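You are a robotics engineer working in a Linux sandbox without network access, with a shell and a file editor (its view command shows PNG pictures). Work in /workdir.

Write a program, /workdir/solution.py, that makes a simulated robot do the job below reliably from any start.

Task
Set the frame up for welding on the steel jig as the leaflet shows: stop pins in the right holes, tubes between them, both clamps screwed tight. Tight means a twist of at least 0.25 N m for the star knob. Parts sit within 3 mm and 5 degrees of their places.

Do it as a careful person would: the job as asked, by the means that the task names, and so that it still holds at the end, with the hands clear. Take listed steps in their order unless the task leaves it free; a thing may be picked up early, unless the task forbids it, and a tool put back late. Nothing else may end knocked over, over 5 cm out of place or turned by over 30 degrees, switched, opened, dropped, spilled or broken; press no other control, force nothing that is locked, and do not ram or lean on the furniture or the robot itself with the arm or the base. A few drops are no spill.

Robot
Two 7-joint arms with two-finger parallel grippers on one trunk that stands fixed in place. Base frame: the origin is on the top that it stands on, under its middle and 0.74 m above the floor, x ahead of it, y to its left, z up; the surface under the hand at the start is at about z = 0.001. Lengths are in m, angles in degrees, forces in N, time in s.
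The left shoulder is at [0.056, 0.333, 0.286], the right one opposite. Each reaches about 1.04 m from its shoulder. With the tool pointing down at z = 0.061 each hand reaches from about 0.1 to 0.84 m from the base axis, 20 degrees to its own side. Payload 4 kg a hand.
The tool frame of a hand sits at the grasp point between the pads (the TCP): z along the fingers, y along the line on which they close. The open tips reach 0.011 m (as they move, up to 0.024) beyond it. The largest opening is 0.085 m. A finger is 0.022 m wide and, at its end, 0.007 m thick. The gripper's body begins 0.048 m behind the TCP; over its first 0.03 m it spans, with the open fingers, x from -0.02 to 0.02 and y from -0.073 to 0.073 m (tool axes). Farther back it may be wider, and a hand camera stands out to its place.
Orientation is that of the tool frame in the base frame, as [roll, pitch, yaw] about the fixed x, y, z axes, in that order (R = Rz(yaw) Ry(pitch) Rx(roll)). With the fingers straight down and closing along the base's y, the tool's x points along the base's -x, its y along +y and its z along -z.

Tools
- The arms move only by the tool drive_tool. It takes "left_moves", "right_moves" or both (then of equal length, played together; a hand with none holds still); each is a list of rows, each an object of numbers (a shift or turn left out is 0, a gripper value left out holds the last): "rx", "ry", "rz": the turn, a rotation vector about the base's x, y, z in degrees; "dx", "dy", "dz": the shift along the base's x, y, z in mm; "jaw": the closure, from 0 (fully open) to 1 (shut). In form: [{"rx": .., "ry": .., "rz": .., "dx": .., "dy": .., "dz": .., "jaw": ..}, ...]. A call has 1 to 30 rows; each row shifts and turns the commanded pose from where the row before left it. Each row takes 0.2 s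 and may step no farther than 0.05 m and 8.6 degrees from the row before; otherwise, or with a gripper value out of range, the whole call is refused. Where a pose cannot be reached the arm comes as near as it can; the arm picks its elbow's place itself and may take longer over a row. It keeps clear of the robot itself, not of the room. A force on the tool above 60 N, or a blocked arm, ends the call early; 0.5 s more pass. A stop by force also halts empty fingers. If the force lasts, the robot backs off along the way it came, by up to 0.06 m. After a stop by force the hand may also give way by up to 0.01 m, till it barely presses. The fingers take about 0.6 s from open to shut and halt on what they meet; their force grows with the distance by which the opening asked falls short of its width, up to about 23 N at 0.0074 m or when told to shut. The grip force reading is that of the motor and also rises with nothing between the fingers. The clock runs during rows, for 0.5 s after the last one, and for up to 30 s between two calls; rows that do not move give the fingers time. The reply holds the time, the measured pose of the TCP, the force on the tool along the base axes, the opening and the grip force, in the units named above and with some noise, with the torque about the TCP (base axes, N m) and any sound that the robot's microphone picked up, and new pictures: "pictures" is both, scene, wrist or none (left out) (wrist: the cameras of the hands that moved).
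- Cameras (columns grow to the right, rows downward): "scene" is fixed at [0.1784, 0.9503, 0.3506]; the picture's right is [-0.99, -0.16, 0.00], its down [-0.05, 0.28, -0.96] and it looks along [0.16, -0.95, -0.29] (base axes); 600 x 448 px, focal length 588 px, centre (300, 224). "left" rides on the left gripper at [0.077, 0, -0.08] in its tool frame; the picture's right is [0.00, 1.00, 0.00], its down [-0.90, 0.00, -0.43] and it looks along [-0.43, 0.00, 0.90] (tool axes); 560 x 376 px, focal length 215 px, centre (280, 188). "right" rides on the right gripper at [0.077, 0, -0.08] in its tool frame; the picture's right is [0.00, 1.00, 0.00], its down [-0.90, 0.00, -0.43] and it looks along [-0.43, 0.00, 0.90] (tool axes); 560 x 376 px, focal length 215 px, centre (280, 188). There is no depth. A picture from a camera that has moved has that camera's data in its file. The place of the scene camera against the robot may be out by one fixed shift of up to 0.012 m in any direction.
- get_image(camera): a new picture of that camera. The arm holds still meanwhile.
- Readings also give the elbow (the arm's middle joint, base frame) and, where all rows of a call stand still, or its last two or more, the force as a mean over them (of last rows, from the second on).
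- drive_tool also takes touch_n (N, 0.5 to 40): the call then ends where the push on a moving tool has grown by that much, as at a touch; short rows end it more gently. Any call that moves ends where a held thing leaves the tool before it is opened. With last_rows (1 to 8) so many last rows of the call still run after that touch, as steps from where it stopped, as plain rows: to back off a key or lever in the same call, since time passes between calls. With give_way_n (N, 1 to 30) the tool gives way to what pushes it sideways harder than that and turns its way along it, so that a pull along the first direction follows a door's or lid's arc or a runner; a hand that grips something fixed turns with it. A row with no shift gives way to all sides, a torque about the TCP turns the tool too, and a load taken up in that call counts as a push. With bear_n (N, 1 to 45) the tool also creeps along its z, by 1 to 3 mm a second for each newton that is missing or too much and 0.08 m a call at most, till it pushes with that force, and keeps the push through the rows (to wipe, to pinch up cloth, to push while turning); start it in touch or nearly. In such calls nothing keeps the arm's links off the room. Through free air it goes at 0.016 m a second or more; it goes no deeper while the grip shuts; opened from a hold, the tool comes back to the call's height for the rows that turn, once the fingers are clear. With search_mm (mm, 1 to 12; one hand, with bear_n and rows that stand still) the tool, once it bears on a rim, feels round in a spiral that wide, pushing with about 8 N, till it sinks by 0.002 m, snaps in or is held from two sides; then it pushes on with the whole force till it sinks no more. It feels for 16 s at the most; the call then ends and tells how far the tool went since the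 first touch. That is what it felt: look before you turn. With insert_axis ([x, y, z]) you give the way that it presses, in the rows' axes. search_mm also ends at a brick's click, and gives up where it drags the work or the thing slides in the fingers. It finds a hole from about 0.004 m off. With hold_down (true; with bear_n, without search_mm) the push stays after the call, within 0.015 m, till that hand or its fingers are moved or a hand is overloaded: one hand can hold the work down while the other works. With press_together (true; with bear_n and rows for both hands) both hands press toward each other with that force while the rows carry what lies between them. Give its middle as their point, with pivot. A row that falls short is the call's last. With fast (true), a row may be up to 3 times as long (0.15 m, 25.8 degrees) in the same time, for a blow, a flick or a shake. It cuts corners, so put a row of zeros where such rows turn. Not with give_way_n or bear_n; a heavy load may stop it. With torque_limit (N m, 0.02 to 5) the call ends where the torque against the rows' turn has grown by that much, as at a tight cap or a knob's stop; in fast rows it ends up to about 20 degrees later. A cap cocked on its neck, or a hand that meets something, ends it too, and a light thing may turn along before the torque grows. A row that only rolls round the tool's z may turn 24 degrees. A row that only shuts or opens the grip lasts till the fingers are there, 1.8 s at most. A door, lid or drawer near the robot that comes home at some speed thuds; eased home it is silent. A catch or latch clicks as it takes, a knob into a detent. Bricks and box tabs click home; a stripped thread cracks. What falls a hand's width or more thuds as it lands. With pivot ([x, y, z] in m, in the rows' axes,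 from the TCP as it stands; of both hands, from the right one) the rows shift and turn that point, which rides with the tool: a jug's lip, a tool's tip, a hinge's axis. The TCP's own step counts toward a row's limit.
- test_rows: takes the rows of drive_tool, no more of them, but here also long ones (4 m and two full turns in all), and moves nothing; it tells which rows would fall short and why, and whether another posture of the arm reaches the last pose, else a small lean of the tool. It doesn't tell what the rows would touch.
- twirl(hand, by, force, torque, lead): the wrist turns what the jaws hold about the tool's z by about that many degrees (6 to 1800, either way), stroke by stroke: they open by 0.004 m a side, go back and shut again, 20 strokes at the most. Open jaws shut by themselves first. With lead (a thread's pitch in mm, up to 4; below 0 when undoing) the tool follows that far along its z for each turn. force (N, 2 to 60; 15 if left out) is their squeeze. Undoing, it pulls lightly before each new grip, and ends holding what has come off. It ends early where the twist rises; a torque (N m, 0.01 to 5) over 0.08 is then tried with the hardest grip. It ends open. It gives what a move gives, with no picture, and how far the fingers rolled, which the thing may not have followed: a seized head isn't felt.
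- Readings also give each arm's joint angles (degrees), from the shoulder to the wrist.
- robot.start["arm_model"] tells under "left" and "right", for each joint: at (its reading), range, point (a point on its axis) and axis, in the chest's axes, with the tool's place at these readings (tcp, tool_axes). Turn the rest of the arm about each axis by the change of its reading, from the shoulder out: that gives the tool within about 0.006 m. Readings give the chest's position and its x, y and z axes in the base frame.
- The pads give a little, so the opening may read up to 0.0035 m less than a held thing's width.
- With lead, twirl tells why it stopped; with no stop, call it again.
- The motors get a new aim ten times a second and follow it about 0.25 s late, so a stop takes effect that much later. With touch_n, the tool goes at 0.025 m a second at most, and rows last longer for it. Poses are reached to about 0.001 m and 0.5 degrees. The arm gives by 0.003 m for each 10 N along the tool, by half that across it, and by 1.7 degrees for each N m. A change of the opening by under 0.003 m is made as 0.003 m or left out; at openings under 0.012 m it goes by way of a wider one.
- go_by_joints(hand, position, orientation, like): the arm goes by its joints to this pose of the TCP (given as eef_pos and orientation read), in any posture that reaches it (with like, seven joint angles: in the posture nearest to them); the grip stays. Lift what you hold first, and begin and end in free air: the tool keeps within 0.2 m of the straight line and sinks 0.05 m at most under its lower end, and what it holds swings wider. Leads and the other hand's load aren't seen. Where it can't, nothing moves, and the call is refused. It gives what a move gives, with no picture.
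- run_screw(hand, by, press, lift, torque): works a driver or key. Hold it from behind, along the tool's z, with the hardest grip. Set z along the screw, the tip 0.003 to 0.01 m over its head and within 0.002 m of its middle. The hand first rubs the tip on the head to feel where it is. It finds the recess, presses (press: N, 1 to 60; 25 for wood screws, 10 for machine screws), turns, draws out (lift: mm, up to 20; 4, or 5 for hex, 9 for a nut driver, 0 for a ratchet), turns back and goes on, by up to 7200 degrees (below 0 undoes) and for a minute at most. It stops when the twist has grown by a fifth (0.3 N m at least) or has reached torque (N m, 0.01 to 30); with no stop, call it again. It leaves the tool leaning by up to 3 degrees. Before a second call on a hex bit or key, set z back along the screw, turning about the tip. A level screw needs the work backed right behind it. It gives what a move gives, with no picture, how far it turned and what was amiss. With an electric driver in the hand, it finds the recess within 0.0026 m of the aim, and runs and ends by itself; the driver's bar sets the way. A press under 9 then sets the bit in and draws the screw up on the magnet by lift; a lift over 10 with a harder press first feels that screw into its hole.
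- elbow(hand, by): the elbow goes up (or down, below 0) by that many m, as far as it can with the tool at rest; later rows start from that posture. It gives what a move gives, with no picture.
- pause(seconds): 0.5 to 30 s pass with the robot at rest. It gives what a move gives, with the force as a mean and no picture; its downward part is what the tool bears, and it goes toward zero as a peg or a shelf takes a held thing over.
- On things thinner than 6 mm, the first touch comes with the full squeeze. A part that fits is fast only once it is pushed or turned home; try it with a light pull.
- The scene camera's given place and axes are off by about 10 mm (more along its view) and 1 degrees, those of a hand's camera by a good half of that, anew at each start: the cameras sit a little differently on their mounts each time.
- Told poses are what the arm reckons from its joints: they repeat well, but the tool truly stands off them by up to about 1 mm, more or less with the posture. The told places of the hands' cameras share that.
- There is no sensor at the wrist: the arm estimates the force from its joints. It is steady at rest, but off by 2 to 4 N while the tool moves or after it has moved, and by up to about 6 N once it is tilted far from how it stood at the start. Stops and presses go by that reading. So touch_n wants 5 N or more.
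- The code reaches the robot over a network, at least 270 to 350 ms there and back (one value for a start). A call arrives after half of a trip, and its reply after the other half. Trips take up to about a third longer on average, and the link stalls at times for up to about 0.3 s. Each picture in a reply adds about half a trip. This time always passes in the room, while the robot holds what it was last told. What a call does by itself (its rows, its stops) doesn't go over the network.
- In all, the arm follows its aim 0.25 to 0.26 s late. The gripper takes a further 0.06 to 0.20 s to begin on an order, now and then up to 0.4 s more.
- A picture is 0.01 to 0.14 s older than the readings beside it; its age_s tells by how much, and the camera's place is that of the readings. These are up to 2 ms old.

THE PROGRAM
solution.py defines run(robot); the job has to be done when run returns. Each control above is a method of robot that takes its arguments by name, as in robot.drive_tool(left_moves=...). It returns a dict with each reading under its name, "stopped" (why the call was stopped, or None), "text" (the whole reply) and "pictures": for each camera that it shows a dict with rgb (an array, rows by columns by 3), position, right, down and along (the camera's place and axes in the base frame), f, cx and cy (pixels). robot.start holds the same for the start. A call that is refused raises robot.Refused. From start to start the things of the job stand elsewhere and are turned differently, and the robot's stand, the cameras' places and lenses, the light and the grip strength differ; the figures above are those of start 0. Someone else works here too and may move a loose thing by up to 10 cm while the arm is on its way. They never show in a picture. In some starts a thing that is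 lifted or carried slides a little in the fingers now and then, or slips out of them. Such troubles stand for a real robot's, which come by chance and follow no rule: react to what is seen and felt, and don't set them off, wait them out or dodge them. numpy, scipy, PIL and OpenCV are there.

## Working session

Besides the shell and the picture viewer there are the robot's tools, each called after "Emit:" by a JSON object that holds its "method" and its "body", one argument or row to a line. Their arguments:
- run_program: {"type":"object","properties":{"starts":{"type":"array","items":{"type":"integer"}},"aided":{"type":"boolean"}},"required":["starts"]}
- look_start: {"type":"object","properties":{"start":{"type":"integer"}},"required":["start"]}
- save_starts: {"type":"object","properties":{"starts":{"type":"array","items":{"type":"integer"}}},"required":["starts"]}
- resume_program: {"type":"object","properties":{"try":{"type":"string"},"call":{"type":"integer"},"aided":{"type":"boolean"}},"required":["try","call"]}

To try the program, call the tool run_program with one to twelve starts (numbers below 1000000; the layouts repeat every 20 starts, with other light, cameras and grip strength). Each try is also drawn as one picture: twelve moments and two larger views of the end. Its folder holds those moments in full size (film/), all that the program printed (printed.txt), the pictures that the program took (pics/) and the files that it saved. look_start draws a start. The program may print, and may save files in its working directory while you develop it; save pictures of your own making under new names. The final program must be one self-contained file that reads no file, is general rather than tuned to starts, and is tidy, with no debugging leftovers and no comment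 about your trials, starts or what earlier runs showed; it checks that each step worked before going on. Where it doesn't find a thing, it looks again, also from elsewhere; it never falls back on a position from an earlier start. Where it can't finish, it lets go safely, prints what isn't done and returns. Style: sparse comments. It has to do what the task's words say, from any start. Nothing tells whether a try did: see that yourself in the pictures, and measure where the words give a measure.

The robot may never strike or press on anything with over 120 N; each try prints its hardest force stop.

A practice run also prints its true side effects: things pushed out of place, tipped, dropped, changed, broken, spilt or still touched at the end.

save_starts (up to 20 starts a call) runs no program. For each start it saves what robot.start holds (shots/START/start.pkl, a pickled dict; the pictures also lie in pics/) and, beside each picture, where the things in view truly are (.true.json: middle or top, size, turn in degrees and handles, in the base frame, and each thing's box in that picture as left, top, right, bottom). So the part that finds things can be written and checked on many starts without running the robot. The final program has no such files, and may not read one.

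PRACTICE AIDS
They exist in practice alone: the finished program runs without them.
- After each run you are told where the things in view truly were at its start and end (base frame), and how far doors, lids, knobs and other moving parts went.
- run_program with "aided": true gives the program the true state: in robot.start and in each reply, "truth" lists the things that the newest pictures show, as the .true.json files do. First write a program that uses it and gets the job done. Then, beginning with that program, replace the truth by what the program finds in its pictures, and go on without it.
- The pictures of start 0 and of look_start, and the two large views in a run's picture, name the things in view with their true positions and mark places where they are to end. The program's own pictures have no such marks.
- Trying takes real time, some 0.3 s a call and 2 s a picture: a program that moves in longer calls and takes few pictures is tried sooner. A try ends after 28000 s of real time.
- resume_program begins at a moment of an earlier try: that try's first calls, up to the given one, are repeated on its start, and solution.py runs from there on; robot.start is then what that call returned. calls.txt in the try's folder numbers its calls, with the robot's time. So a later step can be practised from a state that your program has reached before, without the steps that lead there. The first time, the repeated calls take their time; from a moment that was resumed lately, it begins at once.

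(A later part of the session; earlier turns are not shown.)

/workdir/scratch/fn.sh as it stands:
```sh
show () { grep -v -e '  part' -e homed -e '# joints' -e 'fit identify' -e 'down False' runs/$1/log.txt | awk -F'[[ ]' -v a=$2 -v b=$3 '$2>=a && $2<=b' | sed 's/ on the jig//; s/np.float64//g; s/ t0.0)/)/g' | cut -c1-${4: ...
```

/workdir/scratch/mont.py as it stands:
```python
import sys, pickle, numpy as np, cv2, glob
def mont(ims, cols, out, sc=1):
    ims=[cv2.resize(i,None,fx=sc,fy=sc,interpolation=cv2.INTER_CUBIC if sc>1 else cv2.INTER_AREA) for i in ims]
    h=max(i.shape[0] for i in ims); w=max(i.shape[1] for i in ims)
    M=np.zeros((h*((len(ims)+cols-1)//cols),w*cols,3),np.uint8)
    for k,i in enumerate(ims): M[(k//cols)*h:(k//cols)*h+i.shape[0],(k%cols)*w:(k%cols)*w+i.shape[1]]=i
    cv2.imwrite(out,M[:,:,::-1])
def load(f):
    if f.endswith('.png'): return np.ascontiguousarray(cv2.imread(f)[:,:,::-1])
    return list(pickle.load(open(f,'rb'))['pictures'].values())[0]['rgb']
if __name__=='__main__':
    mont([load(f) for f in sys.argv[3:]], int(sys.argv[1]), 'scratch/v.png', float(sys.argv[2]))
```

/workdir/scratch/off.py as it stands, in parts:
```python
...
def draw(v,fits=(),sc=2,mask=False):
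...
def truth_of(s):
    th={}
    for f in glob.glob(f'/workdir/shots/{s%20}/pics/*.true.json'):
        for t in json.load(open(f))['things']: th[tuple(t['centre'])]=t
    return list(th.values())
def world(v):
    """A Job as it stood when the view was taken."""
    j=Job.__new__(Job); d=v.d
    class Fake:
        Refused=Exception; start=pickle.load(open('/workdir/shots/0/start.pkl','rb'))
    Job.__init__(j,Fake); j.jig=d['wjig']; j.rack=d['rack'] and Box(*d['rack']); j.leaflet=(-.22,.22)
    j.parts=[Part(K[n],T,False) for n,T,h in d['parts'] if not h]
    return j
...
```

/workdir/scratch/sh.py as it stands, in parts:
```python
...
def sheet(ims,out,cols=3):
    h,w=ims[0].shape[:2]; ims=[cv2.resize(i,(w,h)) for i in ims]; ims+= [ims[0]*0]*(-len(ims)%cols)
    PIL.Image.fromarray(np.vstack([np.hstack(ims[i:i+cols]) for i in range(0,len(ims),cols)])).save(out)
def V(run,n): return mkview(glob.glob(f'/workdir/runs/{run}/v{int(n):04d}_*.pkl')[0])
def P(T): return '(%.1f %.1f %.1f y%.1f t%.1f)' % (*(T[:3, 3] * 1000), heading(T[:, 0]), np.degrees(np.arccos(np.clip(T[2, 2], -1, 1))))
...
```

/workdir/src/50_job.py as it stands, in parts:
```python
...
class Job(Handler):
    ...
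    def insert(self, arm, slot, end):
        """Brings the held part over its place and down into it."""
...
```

```bash
cd /workdir; cat src/50_job.py src/90_run.py src/dev_log.py
```

```text
class Slot:
    """A place on the jig; entry is the height from which a part goes straight down into it."""

    def __init__(self, kind, p, yaw, entry):
        self.kind, self.nominal, self.entry = kind, pose(p, yaw), entry
        self.part = self.found = None
        self.tries = 0
        self.tight = False

    def __str__(self):
        return '{} at x = {:.0f} mm, y = {:.0f} mm on the jig'.format(self.kind.name, *self.nominal[:2, 3] * 1000)

    @property
    def done(self):
        return self.part is not None and (self.tight or self.kind is not KNOB)

    def holds(self, found, slack=0.0024):
        """Whether a part found at this pose on the jig sits well."""
        if found is None or self.kind.tilt(found) > 3:
            return False
        if self.kind is KNOB:
            found = shifted(found, UP * np.clip(self.nominal[2, 3] - found[2, 3], 0, THREAD))
        off, askew = apart(self.kind.alike(found, self.nominal), self.nominal)
        return off < slack and (askew < 3 or not self.kind.slender)


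class Job(Handler):
    NUDGES = np.array([(0, 0), (0, 0), (0, 1), (0, -1), (1, 0), (-1, 0), (1.2, 1.2), (-1.2, -1.2)]) * 0.001

    def __init__(self, robot):
        super().__init__(robot)
        pins = [(x * u, y * v, 0) for y, x, (u, v) in product((-1, 1), (1, -1), ((0.05, 0.15), (0.1, 0.1)))]
        self.slots = ([Slot(PIN, p, 0, 0.02) for p in sorted(pins, key=lambda p: p[1])]
                      + [Slot(LONG, (0.0735 * s, 0, 0), 90 * s, 0.038) for s in (1, -1)]
                      + [Slot(SHORT, (0, 0.1235 * s, 0), 90 + 90 * s, 0.038) for s in (1, -1)]
                      + [Slot(CROSS, (0, 0, 0), 0, 0.025)]
                      + [Slot(BAR, (0, 0.05 * s, 0.025), 0, 0.027) for s in (1, -1)]
                      + [Slot(KNOB, (0, 0.05 * s, 0.04 + THREAD), 0, 0.004) for s in (1, -1)])

    def placed(self, kind):
        return [slot for slot in self.slots if slot.kind is kind and slot.part]

    def loose(self):
        return [part for part in self.parts if all(slot.part is not part for slot in self.slots)]

    def goal(self, slot):
        """Where on the jig to set a part down, given where its neighbours have come to lie."""
        goal, longs = slot.nominal, [other.found[:2, 3] - other.nominal[:2, 3] for other in self.placed(LONG)]
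        if slot.kind is LONG:
            return goal @ pose((0, -0.001, 0))
        if slot.kind is SHORT and len(longs) == 2:
            s = np.sign(goal[1, 3])
            far, near = s * longs[0][1] - longs[0][0], s * longs[1][1] + longs[1][0]
            return shifted(goal, np.clip(((near - far) / 2, s * (near + far + 0.002) / 4, 0), -0.0008, 0.0008))
        if slot.kind is CROSS and len(longs) == 2:
            return pose((*np.mean(longs, 0), 0), heading((0.13, longs[0][1] - longs[1][1])))
        return goal

    def approach(self, arm, slot, seat):
        """Lines the held part up just over whatever it has to pass closely; tells whether it got there."""
        steps = np.array([0.0095, 0.007, 0.005, 0.003])
        if slot.kind not in (LONG, SHORT):
            arm.home_in(seat, slot.entry + steps)
            return True
        inward = self.jig[:3, :3] @ slot.nominal[:3, 1]
        mitres = 0.025 * bool(self.placed(SHORT if slot.kind is LONG else LONG))
        arm.move(shifted(seat, inward * 0.003 + UP * (slot.entry + 0.008)))
        if arm.shift(-UP * (slot.entry + 0.008 - mitres - steps[0]), step=0.005, touch_n=7):
            return False
        to_pins = 0.0014 + (inv(slot.nominal) @ self.goal(slot))[1, 3]
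        arm.home_in(shifted(seat, -inward * to_pins * bool(mitres)), mitres + steps)
        if mitres and not arm.shift(-UP * 0.008, step=0.003, touch_n=6):
            arm.shift(inward * to_pins - UP * 0.012, step=0.003, touch_n=8)
        return True

    def insert(self, arm, slot, end):
        """Brings the held part over its place and down into it."""
        kind, goal, slide = slot.kind, self.goal(slot), np.zeros(3)
        turned = inv(self.jig @ goal) @ end
        seat = arm.jig @ goal @ turned @ arm.grasp
        over = UP * (slot.entry + 0.016)
        if not self.travel(arm, shifted(seat, over)):
            self.shun(arm, seat)
            raise Trouble(f'no way to the place of the {slot}')
        for k, nudge in enumerate(self.NUDGES):
            view = self.look(arm)
            self.in_hand(arm, kind, view)
            axis = (view.tool @ inv(arm.grasp))[:3, 0]
            if k and kind.slender and abs(axis[2]) > 0.03:
                # One end was caught and the part has tipped in the fingers: go toward the low end.
                slide, nudge = slide - 0.0012 * np.sign(axis[2]) * axis * (1, 1, 0), (0, 0)
            seat = shifted(register(view, arm.jig) @ goal @ turned @ arm.grasp, slide + (*nudge, 0))
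            room = clearance(hand_balls(arm.gap), seat, self.obstacles())
            if room < -0.0015 or not arm.reaches([shifted(seat, over), seat]):
                break
            if self.approach(arm, slot, seat):
                arm.shift(UP * (seat[2, 3] - 0.004 - arm.at[2, 3]), step=0.003, touch_n=6)
                if arm.at[2, 3] - seat[2, 3] < (0.0016 if kind in (CROSS, KNOB) else 0.004):
                    return
            arm.move(shifted(seat, over), step=0.02)
        raise Trouble(f'the {slot} does not go in')

    def start_thread(self, arm):
        """Gives the knob its first turn, so that it stays on the stud when it is let go."""
        knob, obstacles = pose((arm.at @ inv(arm.grasp))[:3, 3]), self.obstacles()
        pressed = inv(knob) @ shifted(arm.aim, -UP * 0.001)
        path = list(takewhile(lambda T: arm.strain(T) < np.inf and clearance(hand_balls(arm.gap), T, obstacles) > 0.001,
                              [knob @ pose(yaw=-a) @ pressed for a in range(0, 65, 8)]))
        if path and arm.reaches(path):
            arm.move(path)

    def measure(self, part, goal, view):
        """Where on the jig a part lies that should be near a goal there, or None."""
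        kind, jig = part.kind, register(view, view.arm.jig)
        fits = []
        for mm in (1.5, 6):
            fits.append(self.fit(kind, jig @ goal, [view], kind.level(mm), part))
            if fits[-1].good:
                return inv(jig) @ fits[-1].T
        faint = fits[0]
        return inv(jig) @ faint.T if faint.match > 0.65 and faint.tint > 0.45 and faint.shown > 0.5 else None

    def book(self, slot, part, found):
        slot.part, slot.found, part.T = part, found, self.jig @ found

    def unclamped(self):
        """The tubes and bars in place that no knob holds yet."""
        knobs = [slot.nominal[1, 3] for slot in self.placed(KNOB)]
        return (self.placed(LONG) * (not knobs) + self.placed(SHORT) + self.placed(CROSS)
                + [slot for slot in self.placed(BAR) if slot.nominal[1, 3] not in knobs])

    def hemmed_in(self, slot):
        """Whether later parts hide so much of a tube that only a gross shift of it can be told."""
        return slot.kind in (LONG, SHORT, CROSS) and self.placed(BAR) or slot.kind is LONG and self.placed(CROSS)

    def inspect(self, slots, view=None):
        """Measures parts at their places; one that two views show out of place counts as loose again."""
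        views, astray = [], {}
        for _ in range(2):
            if view is None and slots:
                points = np.vstack([apply(slot.part.T, slot.kind.balls[::4, :3]) for slot in slots])
                view = self.look_at(points, 0.14 + 0.35 * np.ptp(points, axis=0).max(), views)
            if view is None:
                break
            astray = {}
            for slot in slots:
                found = self.measure(slot.part, slot.found, view)
                if slot.holds(found):
                    self.book(slot, slot.part, found)
                elif not (self.hemmed_in(slot) and slot.holds(found, 0.005)):
                    astray[slot] = found
            slots, views, view = list(astray), [view], None
        for slot, found in astray.items():
            part, slot.part = slot.part, None
            if found is None:
                self.find_again(part)
            else:
                part.T = self.jig @ found
        if any(slot.kind is LONG for slot in astray):
            for slot in self.placed(CROSS) + self.placed(BAR):
                slot.part = None

    def twirl(self, arm, by, force, torque):
        """How far the fingers rolled and why they stopped."""
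        reply = self.link.call('twirl', hand=arm.name, by=by, force=force, torque=torque, lead=LEAD * 1000)
        arm.aim = arm.at
        return reply['fingers rolled'], reply['stopped'] or ''

    def screw_down(self, arm, way):
        """Runs a knob down its thread; tells whether it then stands a twist well over the one asked for."""
        left = 360 * way / LEAD + 400
        while left > 30:
            rolled, stopped = self.twirl(arm, min(left, 1080), 15, 0.4)
            left = 0 if stopped or rolled < 30 else left - rolled
        for torque in (0.5, 0.4, 0.34):
            rolled, stopped = self.twirl(arm, 45, 60, torque)
            if 'rose to the torque' in stopped and rolled < 15:
                return True
        return False

    def tighten(self, slot):
        """Screws a knob tight and looks that it is down on its bar."""
        part, grip = slot.part, min(KNOB.grips, key=lambda grip: grip.cost + grip.T[2, 2])
        down = shifted(slot.nominal, -UP * THREAD)
        way = slot.found[2, 3] - down[2, 3]
        stops = [(stop, arm) for arm in self.arms for stop in
                 self.stops(arm, KNOB, self.jig @ shifted(down, UP * way), grip, (0.017, 0.012), self.obstacles(part))]
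        for stop, arm in sorted(stops, key=lambda each: each[0].cost + apart(each[0].T, each[1].aim)[1] / 90):
            if self.travel(arm, shifted(stop.T, UP * 0.06), stop.gap):
                break
        else:
            raise Trouble(f'no way to the {slot}')
        arm.home_in(arm.jig @ inv(self.jig) @ stop.T, (0.025, 0.012, 0.005))
        arm.shift(UP * (stop.T[2, 3] - arm.at[2, 3]), step=0.004, touch_n=9)
        firm = self.screw_down(arm, way)
        self.withdraw(arm, 0.08)
        view = self.look(arm)
        found = self.measure(part, down, view)
        if found is not None and apart(found, down)[0] < 0.0025:
            self.book(slot, part, found)
            slot.tight = firm
        else:
            self.inspect([slot], view)

    def place(self, slot, part):
        """Takes a part straight to its place; tells whether there is a way to."""
        plan = self.take(part, lambda: self.plan(part, part.T, self.jig @ self.goal(slot)))
        if plan:
            self.insert(plan.arm, slot, plan.drop.T @ inv(plan.grip.T))
            if slot.kind is KNOB:
                self.start_thread(plan.arm)
            self.release(plan.arm)
            self.shunned = []
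            self.book(slot, part, part.kind.alike(self.goal(slot), inv(self.jig) @ part.T))
            self.inspect([slot] + [other for other in self.unclamped() if other is not slot], self.look(plan.arm))
        return plan is not None

    def fill(self, slot):
        """Does the next thing that is needed to get a part into a place."""
        goal = self.jig @ self.goal(slot)
        parts = sorted((part for part in self.loose() if part.kind is slot.kind),
                       key=lambda part: np.linalg.norm(part.middle - goal[:3, 3]) - part.strayed)
        for part in parts:
            if slot.holds(inv(self.jig) @ part.T):
                return self.book(slot, part, inv(self.jig) @ part.T)
        for part in sorted(self.loose(), key=lambda part: -part.middle[2]):
            over_jig = self.plate().distance(apply(part.T, part.kind.balls[:, :3]) * (1, 1, 0)).min() < 0.001
            if part not in parts and over_jig and self.lay_aside(part):
                return
        if not parts:
            if not self.seek(slot.kind, self.last_seen.get(slot.kind, goal[:3, 3])):
                raise Stuck(f'no {slot.kind.name} can be found')
            return
        for part in parts:
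            if self.place(slot, part) or self.lay_aside(part, goal):
                return
        if any(map(self.drag_clear, parts)):
            return
        for other in self.loose():
            near = clearance(slot.kind.balls, parts[0].T, other.kind.boxes(other.T)) < 0.03
            if other not in parts and near and self.lay_aside(other):
                return
        self.shunned = []
        self.find_again(parts[0])

    def work(self):
        first = self.find_the_jig()
        self.find_the_leaflet(self.calibrate(first) + self.calibrate(self.link.other(first)))
        self.survey()
        self.assemble()

    def assemble(self):
        mishap = False
        while slot := next((slot for slot in self.slots if not slot.done), None):
            slot.tries += 1
            if slot.tries > 25:
                raise Stuck(f'too many tries at the {slot}')
            try:
                if mishap:
                    self.free_hands()
                    self.inspect(self.unclamped())
                elif slot.part:
                    self.tighten(slot)
                else:
                    self.fill(slot)
                slot.tries, mishap = slot.tries - mishap, False
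            except (Trouble, self.link.robot.Refused):
                mishap = True

    def stand_clear(self):
        """Lets go of anything still held and takes both hands away from the work."""
        for arm in sorted(self.arms, key=lambda arm: arm.held is None):
            try:
                if arm.held and not arm.lost_hold:
                    arm.shift(-UP * arm.at[2, 3], step=0.005, touch_n=6)
                if arm.held:
                    self.release(arm)
                self.park(arm)
            except (Trouble, self.link.robot.Refused) as trouble:
                print(f'The {arm.name} hand is not clear:', trouble)


def run(robot):
    job = Job(robot)
    try:
        job.work()
    except (Stuck, Trouble, robot.Refused) as reason:
        print('Stopped:', reason)
    finally:
        job.stand_clear()
    for slot in job.slots:
        if not slot.done:
            print('Not done:', slot)


import pickle, time, traceback
np.set_printoptions(precision=4, suppress=True, linewidth=200)
_log = open('log.txt', 'w'); _S = {}
def L(*a):
    print(f"[{_S['rec'].n} {_S['rec'].clock:.0f}s]", *a, file=_log, flush=True)
def P(T):
    if T is None: return 'None'
    return '(%.1f %.1f %.1f y%.1f t%.1f)' % (*(T[:3, 3] * 1000), heading(T[:, 0]), np.degrees(np.arccos(np.clip(T[2, 2], -1, 1))))
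class Rec:
    def __init__(s, robot):
        s._r = robot; s.start = robot.start; s.Refused = robot.Refused; s.n = 0; s.clock = 0; _S['rec'] = s; s.truth = None
    def __getattr__(s, name):
        def call(**kw):
            s.n += 1
            try: r = getattr(s._r, name)(**kw)
            except s.Refused as e:
                L('  # REFUSED', name, str(e)[:300]); raise
            s.clock = r.get('clock', s.clock); s.truth = r.get('truth') or s.truth
            extra = [l for l in r['text'].split('\n') if l and not l.startswith(('left_', 'right_', 'chest', 'clock', 'right joints', 'left joints', 'taken', 'stops so')) and 'as much as was asked' not in l]
            if name == 'test_rows' and 'short' in r['text'] or name not in ('test_rows', 'go_by_joints') and extra: L('  #', name, str(extra)[:300])
            if name == 'go_by_joints': L('  # joints', kw['hand'], np.round(kw['like']), r[kw['hand'] + '_joint angles'], r['stopped'])
            return r
        return call
def _wrap(cls, name, after, before=None):
    f = getattr(cls, name)
    def g(self, *a, **k):
        if before: before(self, *a, **k)
        try: r = f(self, *a, **k)
        except (Trouble, Stuck) as t:
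            if not getattr(t, 'said', 0): L('TROUBLE in', name, ':', t); t.said = 1; _S.setdefault('troubles', []).append(f"{_S['rec'].n}:{str(t)[:60]}")
            raise
        after(self, r, *a, **k); return r
    setattr(cls, name, g)
def _who(*skip):
    return [f.name for f in traceback.extract_stack() if f.name not in ('g', '_who', '<listcomp>', '<lambda>', '<genexpr>') + skip][-1]
def _dump(job, view, arm):
    who = _who('_dump', 'look', 'look_at')
    n = _S['rec'].n; _S['view'] = n
    pickle.dump(dict(png=cv2.imencode('.png', view.raw.astype(np.uint8))[1], f=arm.focal, centre=arm.centre, tool=view.tool, gap=arm.gap, eye=arm.eye, arm=arm.name, jig=arm.jig, white=arm.white, wjig=job.jig,
                     bodies=[(b.T, b.half, b.radius) for b in job.screens(arm)], truth=_S['rec'].truth, held=arm.held and arm.held.kind.name, grasp=arm.grasp, leaflet=job.leaflet, bare=np.packbits(job.bare),
                     slots=[s.part and job.parts.index(s.part) if s.part in job.parts else None for s in job.slots],
                     foot=arm.foot, shoulder=arm.shoulder, tight=[s.tight for s in job.slots], rack=job.rack and (job.rack.T, job.rack.half), parts=[(p.kind.name, p.T, p is arm.held) for p in job.parts]), open(f'v{n:04d}_{who}.pkl', 'wb'))
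    if who not in ('insert', 'place', 'close_on'): L('  view', who, arm.name, view.p.round(3), np.round(arm.read('joint angles')).astype(int))
def _terr(kind, T):
    tr = [t for t in _S['rec'].truth or [] if t['name'] == kind.name]
    if not tr: return ''
    m = apply(T, kind.middle); t = min(tr, key=lambda t: np.linalg.norm(m - t['centre']))
    return f"err{((m - t['centre']) * 1000).round(1)} yaw{t['yaw']} tilt{t.get('tilt')}" if np.linalg.norm(m - t['centre']) < 0.1 else 'no truth'
def _fit(f, r, *a, **k):
    who = _who('_fit', 'fit')
    if who not in ('scan', 'sightings') and (who != 'identify' or f.agreement > 0.55) and not (who == 'measure' and f.good and f.agreement > 0.8):
        L('   fit', who, f.kind.name, P(f.T), 'sh%.2f m%.2f ag%.2f ti%.2f' % (f.shown, f.match, f.agreement, f.tint), _terr(f.kind, f.T))
_wrap(Lookout, 'look', _dump); _wrap(Fit, 'refine', _fit)
_wrap(Lookout, 'calibrate', lambda j, r, arm: L('calibrated', arm.name, len(r), P(arm.jig), arm.eye[:3, 3], arm.white))
_wrap(Lookout, 'find_the_leaflet', lambda j, r, v: L('leaflet', np.round(j.leaflet, 3)))
_wrap(Lookout, 'survey', lambda j, r: [L('  part', p.kind.name, P(p.T), _terr(p.kind, p.T)) for p in j.parts if not p.strayed and p.kind is not PIN] and L('missing', [(k.name, j.missing(k)) for k in KINDS if j.missing(k)]))
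_wrap(Bench, 'travel', lambda j, r, arm, T, gap=None: r or L('  no travel', arm.name, P(T), arm.read('joint angles')))
def _plan(r): return r and (r.arm.name, 'pick', P(r.pick.T), 'drop', P(r.drop.T), 'gap', round(r.pick.gap, 4), 'cost', round(r.cost, 1), 'G', r.grip.T[:3, 3].round(3))
_wrap(Handler, 'plan', lambda j, r, part, *a, **k: _who() != 'detour' and L('plan', part.kind.name, P(part.T), _plan(r)))
_wrap(Handler, 'detour', lambda j, r, part, *a, **k: L('DETOUR', part.kind.name, P(part.T), _plan(r)))
_wrap(Handler, 'pick', lambda j, r, part, plan: L('pick', r, 'gap', plan.arm.gap, plan.arm.read('wrist_force')))
_wrap(Lookout, 'in_hand', lambda j, r, arm, kind, v: L('  in hand', r, P(inv(arm.grasp)), 'jig', P(inv(arm.jig) @ register(v, arm.jig))))
_wrap(Lookout, 'seek', lambda j, r, kind, near, *a: L('SEEK', kind.name, near.round(3), r and (P(r.T), _terr(kind, r.T))))
_wrap(Lookout, 'sightings', lambda j, r, kind, *a: L('  sightings', len(r), [(P(f.T), round(f.agreement, 2)) for f in r[:2]]))
def _home(a, r, T, h): _S['seat'] = T; L('  homed', ((a.at[:3, 3] - T[:3, 3]) * 1000).round(1), rotvec(a.at[:3, :3] @ T[:3, :3].T).round(2), np.round(a.read('joint angles')).astype(int))
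_wrap(Arm, 'home_in', _home)
def _shift(a, r, by, **o):
    if 'touch_n' in o and a.held and 'seat' in _S: L('  down', r, ((a.at[:3, 3] - _S['seat'][:3, 3]) * 1000).round(1), a.read('wrist_force'))
_wrap(Arm, 'shift', _shift)
def _state(j):
    pass
_wrap(Job, 'inspect', lambda j, r, slots, *a: L('INSPECT', [(s.kind.name[:5], P(inv(s.nominal) @ s.found) if s.part else 'OUT') for s in slots]))
_wrap(Job, 'tighten', lambda j, r, slot: L('TIGHT', slot, slot.tight, P(slot.found)))
_wrap(Job, 'fill', lambda *a, **k: None, lambda j, slot: L('==', slot, 'try', slot.tries, 'cpu', round(time.process_time())))
_wrap(Handler, 'shun', lambda j, r, arm, T: L('  SHUN', _who(), arm.name, P(T)))
_wrap(Handler, 'ways_out', lambda j, r, part: L('  ways out', part.kind.name, len(r), r[:2]))
_wrap(Handler, 'drag_clear', lambda j, r, part: L('DRAG', part.kind.name, r))
_wrap(Job, 'twirl', lambda j, r, arm, *a: L('  twirled', a, ((inv(arm.jig) @ arm.at)[:3, 3] * 1000).round(1), arm.gap))
for _n in ('insert', 'place', 'free_hands', 'set_down', 'take', 'work', 'stand_clear'): _wrap(Job, _n, lambda *a, **k: None)
_run = run
def run(robot):
    rec = Rec(robot); t = time.process_time()
    try: _run(rec)
    except Exception: L(traceback.format_exc()); raise
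    finally: L('end, cpu', round(time.process_time() - t)); print('clock', rec.clock, 'calls', rec.n, _S.get('troubles'))
```

```bash
cd /workdir; . scratch/fn.sh; grep -e '  part' -e missing runs/020_start25/log.txt | head -12; show 020_start25 40 100 220 | head -70; ls runs/020_start25 | head -40; cat scratch/off.py scratch/sh.py
```

```text
[71 170s]   part star knob (270.1 545.6 -0.0 y3.6 t0.0) no truth
[71 170s]   part long tube (351.8 -133.4 -0.0 y-3.3 t0.0) err[ 0.8 -0.4 -0.5] yaw-3.0 tilt0
[71 170s]   part short tube (355.5 -199.5 0.0 y-2.7 t0.0) err[ 0.5 -0.5 -0.5] yaw-3.0 tilt0
[71 170s]   part short tube (415.8 -256.9 0.0 y-1.8 t0.0) err[ 0.8  0.1 -0.5] yaw-2.0 tilt0
[71 170s]   part cross tube (451.4 -301.3 -0.0 y-0.1 t0.0) err[ 0.4 -0.3 -0.5] yaw-90.0 tilt0
[71 170s]   part clamp bar (374.0 -359.4 -0.0 y175.6 t0.0) err[ 0.  -0.4 -0.5] yaw-4.0 tilt0
[71 170s]   part star knob (385.7 -81.8 -0.0 y11.2 t0.0) no truth
[71 170s]   part clamp bar (130.4 -165.8 -0.0 y66.5 t0.0) err[-1.6  0.2 -0.5] yaw67.0 tilt0
[71 170s]   part long tube (339.8 323.6 0.0 y-177.8 t0.0) err[-0.2 -0.4 -0.5] yaw-178.0 tilt0
[71 170s] missing []
[42 85s]   view calibrate left [0.428 0.345 0.23 ] [  9  15   2 122   0  43 -60]
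[45 88s]   view calibrate left [0.447 0.12  0.279] [  40   27    4   92   -2   61 -113]
[45 88s] calibrated left 5 (380.9 104.9 35.0 y0.0) [ 0.0748  0.0018 -0.0791] [103.8516 109.5117 113.25  ]
[45 88s] leaflet [-0.225  0.215]
[48 94s]   view survey left [0.381 0.384 0.36 ] [  31    8   17  111   19   68 -113]
[54 112s]   view survey right [ 0.432 -0.276  0.359] [-15  14  -1 102 -20  71 112]
[62 140s]   view survey left [ 0.206 -0.182  0.36 ] [ 59  22  -1  92 -20  58  69]
[71 170s]   view survey right [0.14  0.067 0.36 ] [ 57  14   0 101 -22  67 102]
[71 170s] missing []
[71 170s] == stop pin at x = 50 mm, y = -150 mm try 1 cpu 17
[71 170s] DETOUR star knob (385.7 -81.8 -0.0 y11.2) ('right', 'pick', '(385.0 -92.2 37.5 y-93.8 t150.0)', 'drop', '(161.0 92.2 37.5 y-15.0 t150.0)', 'gap', 0.0525, 'cost', (9.5), 'G', array([-0.01 , -0.003,  0.038]))
[76 187s]   view pick right [ 0.38  -0.191  0.15 ] [ 13  25  -2 127 -59  32 -56]
[76 187s]    fit spot star knob (384.8 -76.6 -0.0 y20.7) sh0.80 m0.71 ag0.63 ti0.74 no truth
[76 187s] pick False gap 0.0524 [-1.5, 0.9, -1.9]
[76 187s] DETOUR star knob (384.8 -76.6 -0.0 y20.7) None
[76 187s] plan stop pin (412.3 406.0 26.0 y10.1) ('left', 'pick', '(412.3 406.0 55.0 y55.1 t180.0)', 'drop', '(430.9 -45.1 64.0 y0.0 t180.0)', 'gap', 0.037, 'cost', (0.5), 'G', array([-0.   ,  0.   ,  0.029]))
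[82 205s]   view pick left [0.456 0.467 0.219] [-22  21 -13 117   7  43 -50]
[82 205s]    fit spot stop pin (411.9 405.7 26.0 y18.7) sh1.00 m0.81 ag0.52 ti0.96 err[-0.1 -0.3  0. ] yaw-90.0 tilt0
[86 210s] pick True gap 0.0243 [0.1, -0.4, 2.2]
[89 218s]    fit in_hand stop pin (431.7 -45.1 71.1 y-178.5 t0.7) sh1.00 m0.97 ag0.97 ti0.76 err[ 0.6 -0.   0.1] yaw-145.0 tilt0
[89 218s]   in hand True (0.2 0.0 29.6 y180.0 t179.4) jig (-0.2 0.0 0.0 y0.0)
[95 226s]   down True [ 0.8 -0.2  0.4] [-1.8, 0.5, 0.2]
[99 230s] INSPECT [('stop ', '(-0.4 0.4 -0.0 y-161.6)')]
[99 230s] == stop pin at x = -50 mm, y = -150 mm try 1 cpu 25
[99 230s] DETOUR star knob (384.8 -76.6 -0.0 y20.7) None
[99 230s] plan stop pin (348.9 406.8 26.0 y-5.7) ('left', 'pick', '(348.9 406.8 55.0 y-50.7 t180.0)', 'drop', '(330.9 -45.1 64.0 y-120.0 t180.0)', 'gap', 0.037, 'cost', (0.6), 'G', array([-0.   ,  0.   ,  0.029]))
calls.txt
film
film.png
log.txt
pics
printed.txt
solution.py
v0007_find_the_jig.pkl
v0010_calibrate.pkl
v0013_calibrate.pkl
v0017_calibrate.pkl
v0020_calibrate.pkl
v0023_calibrate.pkl
v0031_calibrate.pkl
v0034_calibrate.pkl
v0038_calibrate.pkl
v0042_calibrate.pkl
v0045_calibrate.pkl
v0048_survey.pkl
v0054_survey.pkl
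v0062_survey.pkl
v0071_survey.pkl
v0076_pick.pkl
v0082_pick.pkl
v0089_insert.pkl
v0099_place.pkl
v0103_pick.pkl
v0110_insert.pkl
v0120_place.pkl
v0123_pick.pkl
v0130_insert.pkl
v0140_place.pkl
v0143_pick.pkl
v0150_insert.pkl
v0160_place.pkl
v0165_pick.pkl
v0172_insert.pkl
v0182_place.pkl
v0185_pick.pkl
v0192_insert.pkl
import pickle,glob,sys,time,types
sys.path.insert(0,'/workdir'); sys.path.insert(0,'/workdir/scratch')
import importlib.util
exec("".join(open(f).read() for f in sorted(glob.glob("/workdir/src/[0-9]*.py"))))
from mont import mont
np.set_printoptions(precision=3,suppress=True,linewidth=200)
K={k.name:k for k in KINDS}
def mkview(f,white=None):
    d=pickle.load(open(f,'rb'))
    rgb=cv2.imdecode(d['png'],1) if 'png' in d else d['rgb']
    arm=types.SimpleNamespace(at=d['tool'],gap=d['gap'],eye=d['eye'],name=d['arm'],white=d.get('white',white),focal=d['f'],centre=d['centre'],size=np.array([560,376]),jig=d['jig'])
    v=View(arm,dict(rgb=rgb),[Box(*b) for b in d['bodies']]); v.d=d
    return v
def draw(v,fits=(),sc=2,mask=False):
    im=cv2.resize((255*(v.raw/255)**.8).astype(np.uint8),None,fx=sc,fy=sc,interpolation=cv2.INTER_CUBIC)
    if mask:
        uv=np.dstack(np.meshgrid(np.arange(0,560,4.),np.arange(0,376,4.)))
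        for u,w in uv[~v.shows(v.onto(uv,0.0))]: cv2.circle(im,(int(u*sc),int(w*sc)),1,(255,0,255),-1)
    for f,c in fits:
        E,_=f.visible(v)
        for u,w in f.pixels(v,f.T,E[:,:3]): cv2.circle(im,(int(round(((u+.5)*sc-.5)*4)),int(round(((w+.5)*sc-.5)*4))),4,c,-1,cv2.LINE_AA,2)
    return im
import json
def truth_of(s):
    th={}
    for f in glob.glob(f'/workdir/shots/{s%20}/pics/*.true.json'):
        for t in json.load(open(f))['things']: th[tuple(t['centre'])]=t
    return list(th.values())
def world(v):
    """A Job as it stood when the view was taken."""
    j=Job.__new__(Job); d=v.d
    class Fake:
        Refused=Exception; start=pickle.load(open('/workdir/shots/0/start.pkl','rb'))
    Job.__init__(j,Fake); j.jig=d['wjig']; j.rack=d['rack'] and Box(*d['rack']); j.leaflet=(-.22,.22)
    j.parts=[Part(K[n],T,False) for n,T,h in d['parts'] if not h]
    return j
def zoom(im,v,p,sc,w=210):
    u,x=(v.project(np.array(p))*sc).astype(int); im=np.pad(im,((w,w),(w,w),(0,0))); u=np.clip(u,0,im.shape[1]-2*w); x=np.clip(x,0,im.shape[0]-2*w)
    return im[x:x+2*w,u:u+2*w].copy()
import sys,glob; sys.path.insert(0,'/workdir/scratch')
from off import *
import PIL.Image
def sheet(ims,out,cols=3):
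    h,w=ims[0].shape[:2]; ims=[cv2.resize(i,(w,h)) for i in ims]; ims+= [ims[0]*0]*(-len(ims)%cols)
    PIL.Image.fromarray(np.vstack([np.hstack(ims[i:i+cols]) for i in range(0,len(ims),cols)])).save(out)
def V(run,n): return mkview(glob.glob(f'/workdir/runs/{run}/v{int(n):04d}_*.pkl')[0])
def P(T): return '(%.1f %.1f %.1f y%.1f t%.1f)' % (*(T[:3, 3] * 1000), heading(T[:, 0]), np.degrees(np.arccos(np.clip(T[2, 2], -1, 1))))
if __name__=='__main__':
    ims=[]
    for a in sys.argv[1:]:
        run,ns=a.split(':')
        for n in ns.split(','):
            im=draw(V(run,n),sc=1); cv2.putText(im,f'{run} {n}',(5,15),0,.5,(255,255,0)); ims.append(im)
    sheet(ims,'/workdir/scratch/sh.png',3 if len(ims)>4 else 2)
```

```bash
cd /workdir; python3 scratch/sh.py 020_start25:54,62,71,76; python3 - <<'E'
import sys; sys.path.insert(0,'/workdir/scratch')
from off import *
for t in truth_of(25):
    if 'pin' not in t['name']: print(t['name'],t['centre'])
E
```

```text
long tube [0.34, 0.324, 0.013]
short tube [0.355, -0.199, 0.013]
long tube [0.351, -0.133, 0.013]
short tube [0.415, -0.257, 0.013]
cross tube [0.451, -0.301, 0.013]
clamp bar [0.374, -0.359, 0.008]
clamp bar [0.132, -0.166, 0.008]
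star knob [0.215, 0.234, 0.014]
```

View /workdir/scratch/sh.png

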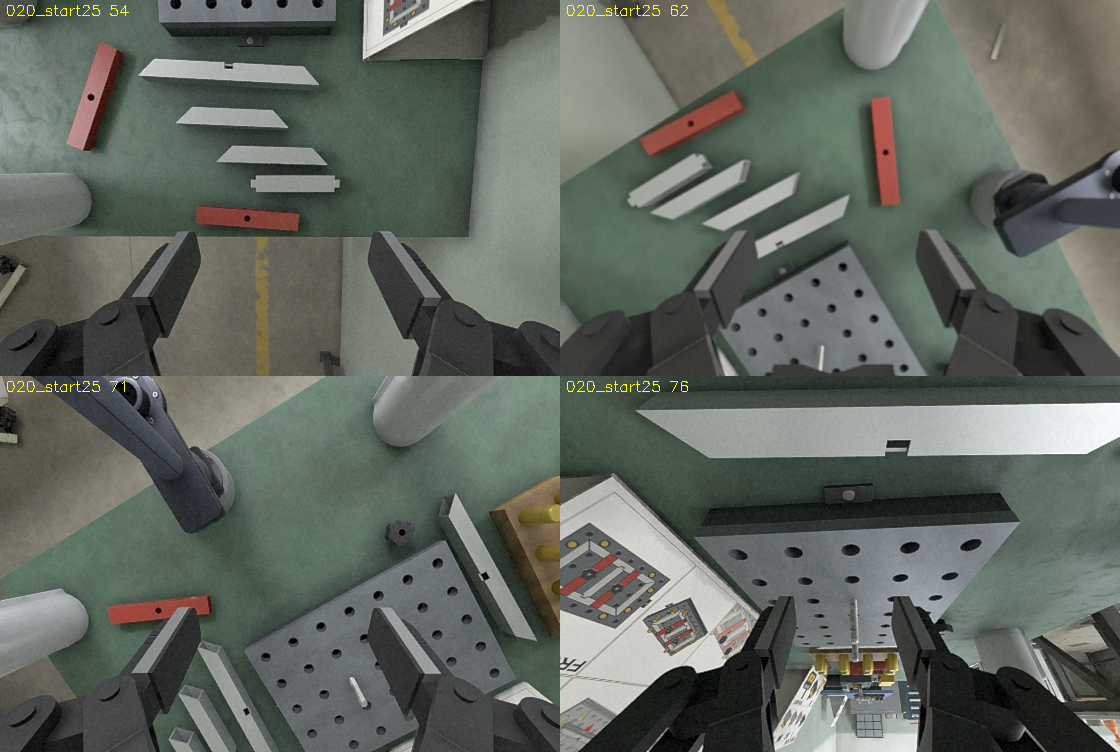

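```bash
cd /workdir; . scratch/fn.sh; show 020_start25 395 540 230 | grep -v -e twirled -e 'in hand'
```

```text
[397 794s]    fit in_hand clamp bar (382.0 56.4 103.0 y179.7 t0.3) sh1.00 m0.97 ag0.92 ti0.46 err[ 0.1  0.4 -0.5] yaw0.0 tilt0
[403 803s]   down True [-0.  -0.3 -0.3] [-2.1, -0.9, -2.2]
[407 807s] INSPECT [('clamp', '(0.1 0.3 -0.0 y179.8)'), ('long ', '(0.3 -1.5 0.0 y-0.1)'), ('long ', '(0.6 -0.8 -0.0 y0.3)'), ('short', '(0.3 -0.5 25.0 y-179.9 t180.0)'), ('short', '(0.1 -0.7 0.0 y0.1)'), ('cross', '(0.4 -0.3 -0.0
[407 807s] == star knob at x = 0 mm, y = 50 mm try 1 cpu 145
[407 807s] plan star knob (384.8 -76.6 -0.0 y20.7) None
[407 807s] DETOUR star knob (384.8 -76.6 -0.0 y20.7) None
[407 807s] plan star knob (270.1 545.6 -0.0 y3.6) ('left', 'pick', '(270.1 545.6 32.3 y63.6 t180.0)', 'drop', '(380.9 154.9 117.0 y0.0 t180.0)', 'gap', 0.0525, 'cost', (0.3), 'G', array([-0.   ,  0.   ,  0.032]))
[413 835s]   view pick left [0.305 0.611 0.197] [-47  17  -2 129   1  34 -19]
[413 835s]    fit spot star knob (269.9 546.4 -0.0 y3.8) sh1.00 m0.86 ag0.85 ti0.88 no truth
[417 841s] pick True gap 0.0405 [-0.4, 1.5, 2.2]
[420 848s]    fit in_hand star knob (379.5 154.8 103.9 y-179.3 t0.2) sh1.00 m0.74 ag0.70 ti0.81 no truth
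[426 855s]   down True [-0.5  0.3 -1.8] [1.8, 1.0, 2.8]
[432 863s]    fit measure short tube (379.3 -19.2 35.0 y0.4) sh0.50 m0.98 ag0.98 ti0.77 err[-1.7 -0.2 -0.5] yaw0.0 tilt0
[432 863s]    fit measure short tube (379.3 -19.2 35.0 y0.4) sh0.50 m0.98 ag0.98 ti0.77 err[-1.7 -0.2 -0.5] yaw0.0 tilt0
[432 863s]    fit measure clamp bar (381.4 55.3 60.0 y179.8) sh1.00 m0.80 ag0.67 ti0.96 err[ 0.4  0.3 -0.5] yaw0.0 tilt0
[436 871s]   view inspect left [ 0.388 -0.031  0.234] [ 40  22  -2 121 -16  19  32]
[436 871s] INSPECT [('star ', '(0.2 -0.1 -0.0 y115.4)'), ('short', '(0.7 -1.0 25.0 y180.0 t180.0)'), ('short', '(-0.6 -0.4 0.0 y0.2)'), ('cross', '(0.1 -0.5 -0.0 y-179.6)'), ('clamp', '(0.5 0.4 -0.0 y179.8)')]
[446 956s]   # twirl ['fingers rolled: 790.0', 'strokes: 5']
[447 1017s]   # twirl ['fingers rolled: 720.0', 'strokes: 5']
[448 1092s]   # twirl ['fingers rolled: 604.0', 'strokes: 7', 'stopped: the twist at the wrist rose to the torque asked for']
[449 1099s]   # twirl ['fingers rolled: 45.0', 'strokes: 1']
[450 1113s]   # twirl ['fingers rolled: 1.0', 'strokes: 2', 'stopped: the twist at the wrist rose to the torque asked for']
[453 1116s]   view tighten right [0.449 0.13  0.264] [ 60  41   6  67  -4  71 -72]
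[453 1116s]    fit measure star knob (381.8 154.9 75.0 y30.2) sh1.00 m0.92 ag0.79 ti0.81 no truth
[453 1116s] TIGHT star knob at x = 0 mm, y = 50 mm True (0.4 49.7 40.0 y30.3)
[453 1116s] == star knob at x = 0 mm, y = -50 mm try 1 cpu 161
[453 1116s] plan star knob (384.8 -76.6 -0.0 y20.7) None
[453 1116s] DETOUR star knob (384.8 -76.6 -0.0 y20.7) None
[453 1116s]   ways out star knob 45 [array([ 0.0495, -0.0495,  0.    ]), array([ 0.0225, -0.039 ,  0.    ])]
[453 1116s] DRAG star knob False
[456 1144s]   view seek right [ 0.403 -0.087  0.297] [ 71  18  20 110  18  51 -93]
[456 1144s]   sightings 12 [('(319.8 24.2 50.8 y91.7 t86.4)', (0.73)), ('(366.7 -56.8 47.4 y179.4 t77.1)', (0.68))]
[459 1154s]   view seek right [0.348 0.023 0.265] [ 76  21  11 113  23  40 -83]
[459 1154s]   sightings 9 [('(344.3 56.8 78.5 y-178.2 t73.8)', (0.68)), ('(397.2 -35.8 48.0 y3.9 t67.4)', (0.61))]
[463 1169s]   view seek right [0.277 0.111 0.346] [56 22  0 86  0 73 64]
[463 1169s]   sightings 12 [('(336.5 144.8 46.4 y0.6 t90.4)', (0.73)), ('(332.5 120.3 45.3 y177.7 t74.1)', (0.68))]
[466 1182s]   view seek right [0.372 0.191 0.259] [66 36 13 78 -9 66  8]
[466 1182s]   sightings 12 [('(391.7 63.8 64.2 y-175.8 t117.3)', (0.69)), ('(314.4 188.3 45.7 y92.6 t101.9)', (0.64))]
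[466 1182s] SEEK star knob [ 0.385 -0.077  0.013] ('(340.2 -3.9 62.0 y22.3 t128.5)', 'no truth')
[466 1182s] == star knob at x = 0 mm, y = -50 mm try 2 cpu 214
[466 1182s] plan star knob (340.2 -3.9 62.0 y22.3 t128.5) None
[466 1182s] DETOUR star knob (340.2 -3.9 62.0 y22.3 t128.5) None
[466 1182s]   ways out star knob 9 [array([0.0217, 0.0125, 0.    ]), array([0.0241, 0.0065, 0.    ])]
[476 1208s]   view seek right [0.341 0.028 0.298] [ 35  15  -2 114 -24  41  70]
[476 1208s]   sightings 12 [('(370.2 -34.9 51.0 y2.3 t70.9)', (0.73)), ('(414.5 144.4 66.4 y4.4 t111.7)', (0.75))]
[479 1217s]   view seek right [ 0.371 -0.077  0.268] [ 17  15  -1 121 -29  41  94]
[479 1217s]   sightings 12 [('(365.5 -57.4 50.9 y179.4 t77.6)', (0.59)), ('(371.0 -68.0 62.7 y-163.0 t80.8)', (0.57))]
[482 1228s]   view seek right [0.154 0.115 0.346] [ 57  21 -17  88   6  72  75]
[482 1228s]   sightings 17 [('(527.2 85.8 15.6 y-89.1 t80.8)', (0.81)), ('(335.5 120.1 47.1 y-179.4 t73.9)', (0.8))]
[486 1248s]   view seek right [0.483 0.086 0.23 ] [ 57  37   2  92  24  43 -72]
[486 1248s]   sightings 5 [('(502.9 157.1 62.8 y-91.1 t94.8)', (0.64)), ('(476.1 41.1 44.4 y105.8 t34.7)', (0.55))]
[486 1248s] SEEK star knob [0.34  0.007 0.054] ('(338.1 120.0 49.1 y-178.6 t75.4)', 'no truth')
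[486 1248s] DRAG star knob True
[486 1248s] == star knob at x = 0 mm, y = -50 mm try 3 cpu 250
[486 1248s] plan star knob (338.1 120.0 49.1 y-178.6 t75.4) None
[486 1248s] DETOUR star knob (338.1 120.0 49.1 y-178.6 t75.4) None
[486 1248s]   ways out star knob 3 [array([0.07, 0.  , 0.  ]), array([0.025, 0.   , 0.   ])]
[486 1248s] DRAG star knob False
[489 1266s]   view seek right [0.356 0.144 0.297] [ 60  25 -10  99  25  43 -55]
[489 1266s]   sightings 10 [('(336.8 120.0 48.6 y-179.8 t74.5)', (0.62)), ('(421.9 18.5 48.8 y7.2 t57.7)', (0.6))]
[492 1276s]   view seek right [0.469 0.134 0.265] [ 50  41  -9  68   6  71 -58]
[492 1276s]   sightings 14 [('(338.0 120.1 50.6 y178.2 t73.6)', (0.85)), ('(348.1 145.1 66.3 y0.5 t85.3)', (0.78))]
[492 1276s]    fit levelled star knob (339.5 145.5 53.5 y-0.9 t90.0) sh1.00 m0.70 ag0.45 ti0.64 no truth
[492 1276s] SEEK star knob [0.338 0.133 0.052] ('(339.9 144.3 54.6 y-0.2 t84.9)', 'no truth')
[492 1276s] == star knob at x = 0 mm, y = -50 mm try 4 cpu 272
[492 1276s] plan star knob (339.9 144.3 54.6 y-0.2 t84.9) None
[492 1276s] DETOUR star knob (339.9 144.3 54.6 y-0.2 t84.9) None
[492 1276s]   ways out star knob 3 [array([0.07, 0.  , 0.  ]), array([0.045, 0.   , 0.   ])]
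[492 1276s] DRAG star knob False
[495 1295s]   view seek right [0.358 0.141 0.297] [ 60  24 -10 100  24  42 -54]
[495 1295s]   sightings 10 [('(213.3 235.8 -3.5 y22.1 t1.6)', (0.95)), ('(335.4 119.5 49.0 y178.7 t75.3)', (0.69))]
[499 1310s]   view seek right [0.213 0.25  0.222] [ 68  34  -3 100 -11  28  29]
[499 1310s]   sightings 8 [('(215.9 232.6 -1.3 y20.9 t3.6)', (0.96)), ('(211.7 233.5 -0.1 y81.0 t8.8)', (0.94))]
[499 1310s]    fit levelled star knob (215.5 234.3 -0.0 y21.7) sh1.00 m0.98 ag0.96 ti0.89 err[ 0.5  0.3 -0.5] yaw23.0 tilt0
[499 1310s] SEEK star knob [0.34  0.131 0.056] ('(215.5 234.3 -0.0 y21.7)', 'err[ 0.5  0.3 -0.5] yaw23.0 tilt0')
[499 1310s] == star knob at x = 0 mm, y = -50 mm try 5 cpu 296
[499 1310s] plan star knob (215.5 234.3 -0.0 y21.7) ('right', 'pick', '(215.5 234.3 32.3 y21.7 t180.0)', 'drop', '(380.9 54.9 117.0 y0.0 t180.0)', 'gap', 0.0525, 'cost', (1.5), 'G', array([-0.   ,  0.   ,  0.032]))
[503 1324s]   view pick right [0.282 0.262 0.19 ] [ 74  47   0  71   0  62 -52]
[503 1324s]    fit spot star knob (215.7 234.2 -0.0 y23.2) sh1.00 m0.94 ag0.91 ti0.89 err[ 0.7  0.2 -0.5] yaw23.0 tilt0
[507 1330s] pick True gap 0.0405 [0.1, -1.5, -0.6]
[510 1336s]    fit in_hand star knob (379.7 55.1 103.8 y179.5 t0.4) sh1.00 m0.81 ag0.78 ti0.72 err[-0.2  0.1 -0.7] yaw0.0 tilt0
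[522 1350s] INSPECT [('star ', '(0.4 -0.7 -0.0 y116.8)'), ('short', '(0.3 0.8 25.0 y178.8 t180.0)'), ('short', '(0.5 -1.0 0.0 y0.2)'), ('cross', '(0.4 -0.5 -0.0 y-179.9)')]
[532 1439s]   # twirl ['fingers rolled: 1030.0', 'strokes: 6']
[533 1499s]   # twirl ['fingers rolled: 730.0', 'strokes: 5']
[534 1549s]   # twirl ['fingers rolled: 372.0', 'strokes: 5', 'stopped: the twist at the wrist rose to the torque asked for']
[535 1557s]   # twirl ['fingers rolled: 45.0', 'strokes: 1']
[536 1571s]   # twirl ['fingers rolled: 19.0', 'strokes: 2', 'stopped: the twist at the wrist rose to the torque asked for']
[537 1584s]   # twirl ['fingers rolled: 1.0', 'strokes: 2', 'stopped: the twist at the wrist rose to the torque asked for']
[540 1587s]   view tighten left [0.307 0.044 0.27 ] [  6  32 -52 100  28  62 102]
[540 1587s]    fit measure star knob (381.1 55.0 75.0 y33.8) sh1.00 m0.83 ag0.72 ti0.93 err[ 0.1 -0.   0.5] yaw-34.0 tilt0
[540 1587s] TIGHT star knob at x = 0 mm, y = -50 mm True (0.1 -50.1 40.0 y33.8)
```

```bash
cd /workdir; cat > scratch/t16.py <<'E'
import sys; sys.path.insert(0,'/workdir/scratch')
from sh import *
ims=[]
for (a,b),T in [((463,466),(340.2,-3.9,62.0)),((482,486),(338.1,120,49.1)),((489,492),(339.9,144.3,54.6))]:
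    nxt={466:476,486:489,492:495}[b]
    for n in (a,b):
        v=V('020_start25',n); j=world(v)
        T=[T for nm,T,h in V('020_start25',nxt).d['parts'] if nm=='star knob']
        print(n,[P(t) for t in T])
        ims.append(draw(v,sc=1))
sheet(ims,'/workdir/scratch/sh.png',2)
E
python3 scratch/t16.py
```

```text
463 ['(381.3 154.6 75.0 y30.3 t0.0)']
466 ['(381.3 154.6 75.0 y30.3 t0.0)']
482 ['(381.3 154.6 75.0 y30.3 t0.0)']
486 ['(381.3 154.6 75.0 y30.3 t0.0)']
489 ['(381.3 154.6 75.0 y30.3 t0.0)']
492 ['(381.3 154.6 75.0 y30.3 t0.0)']
```

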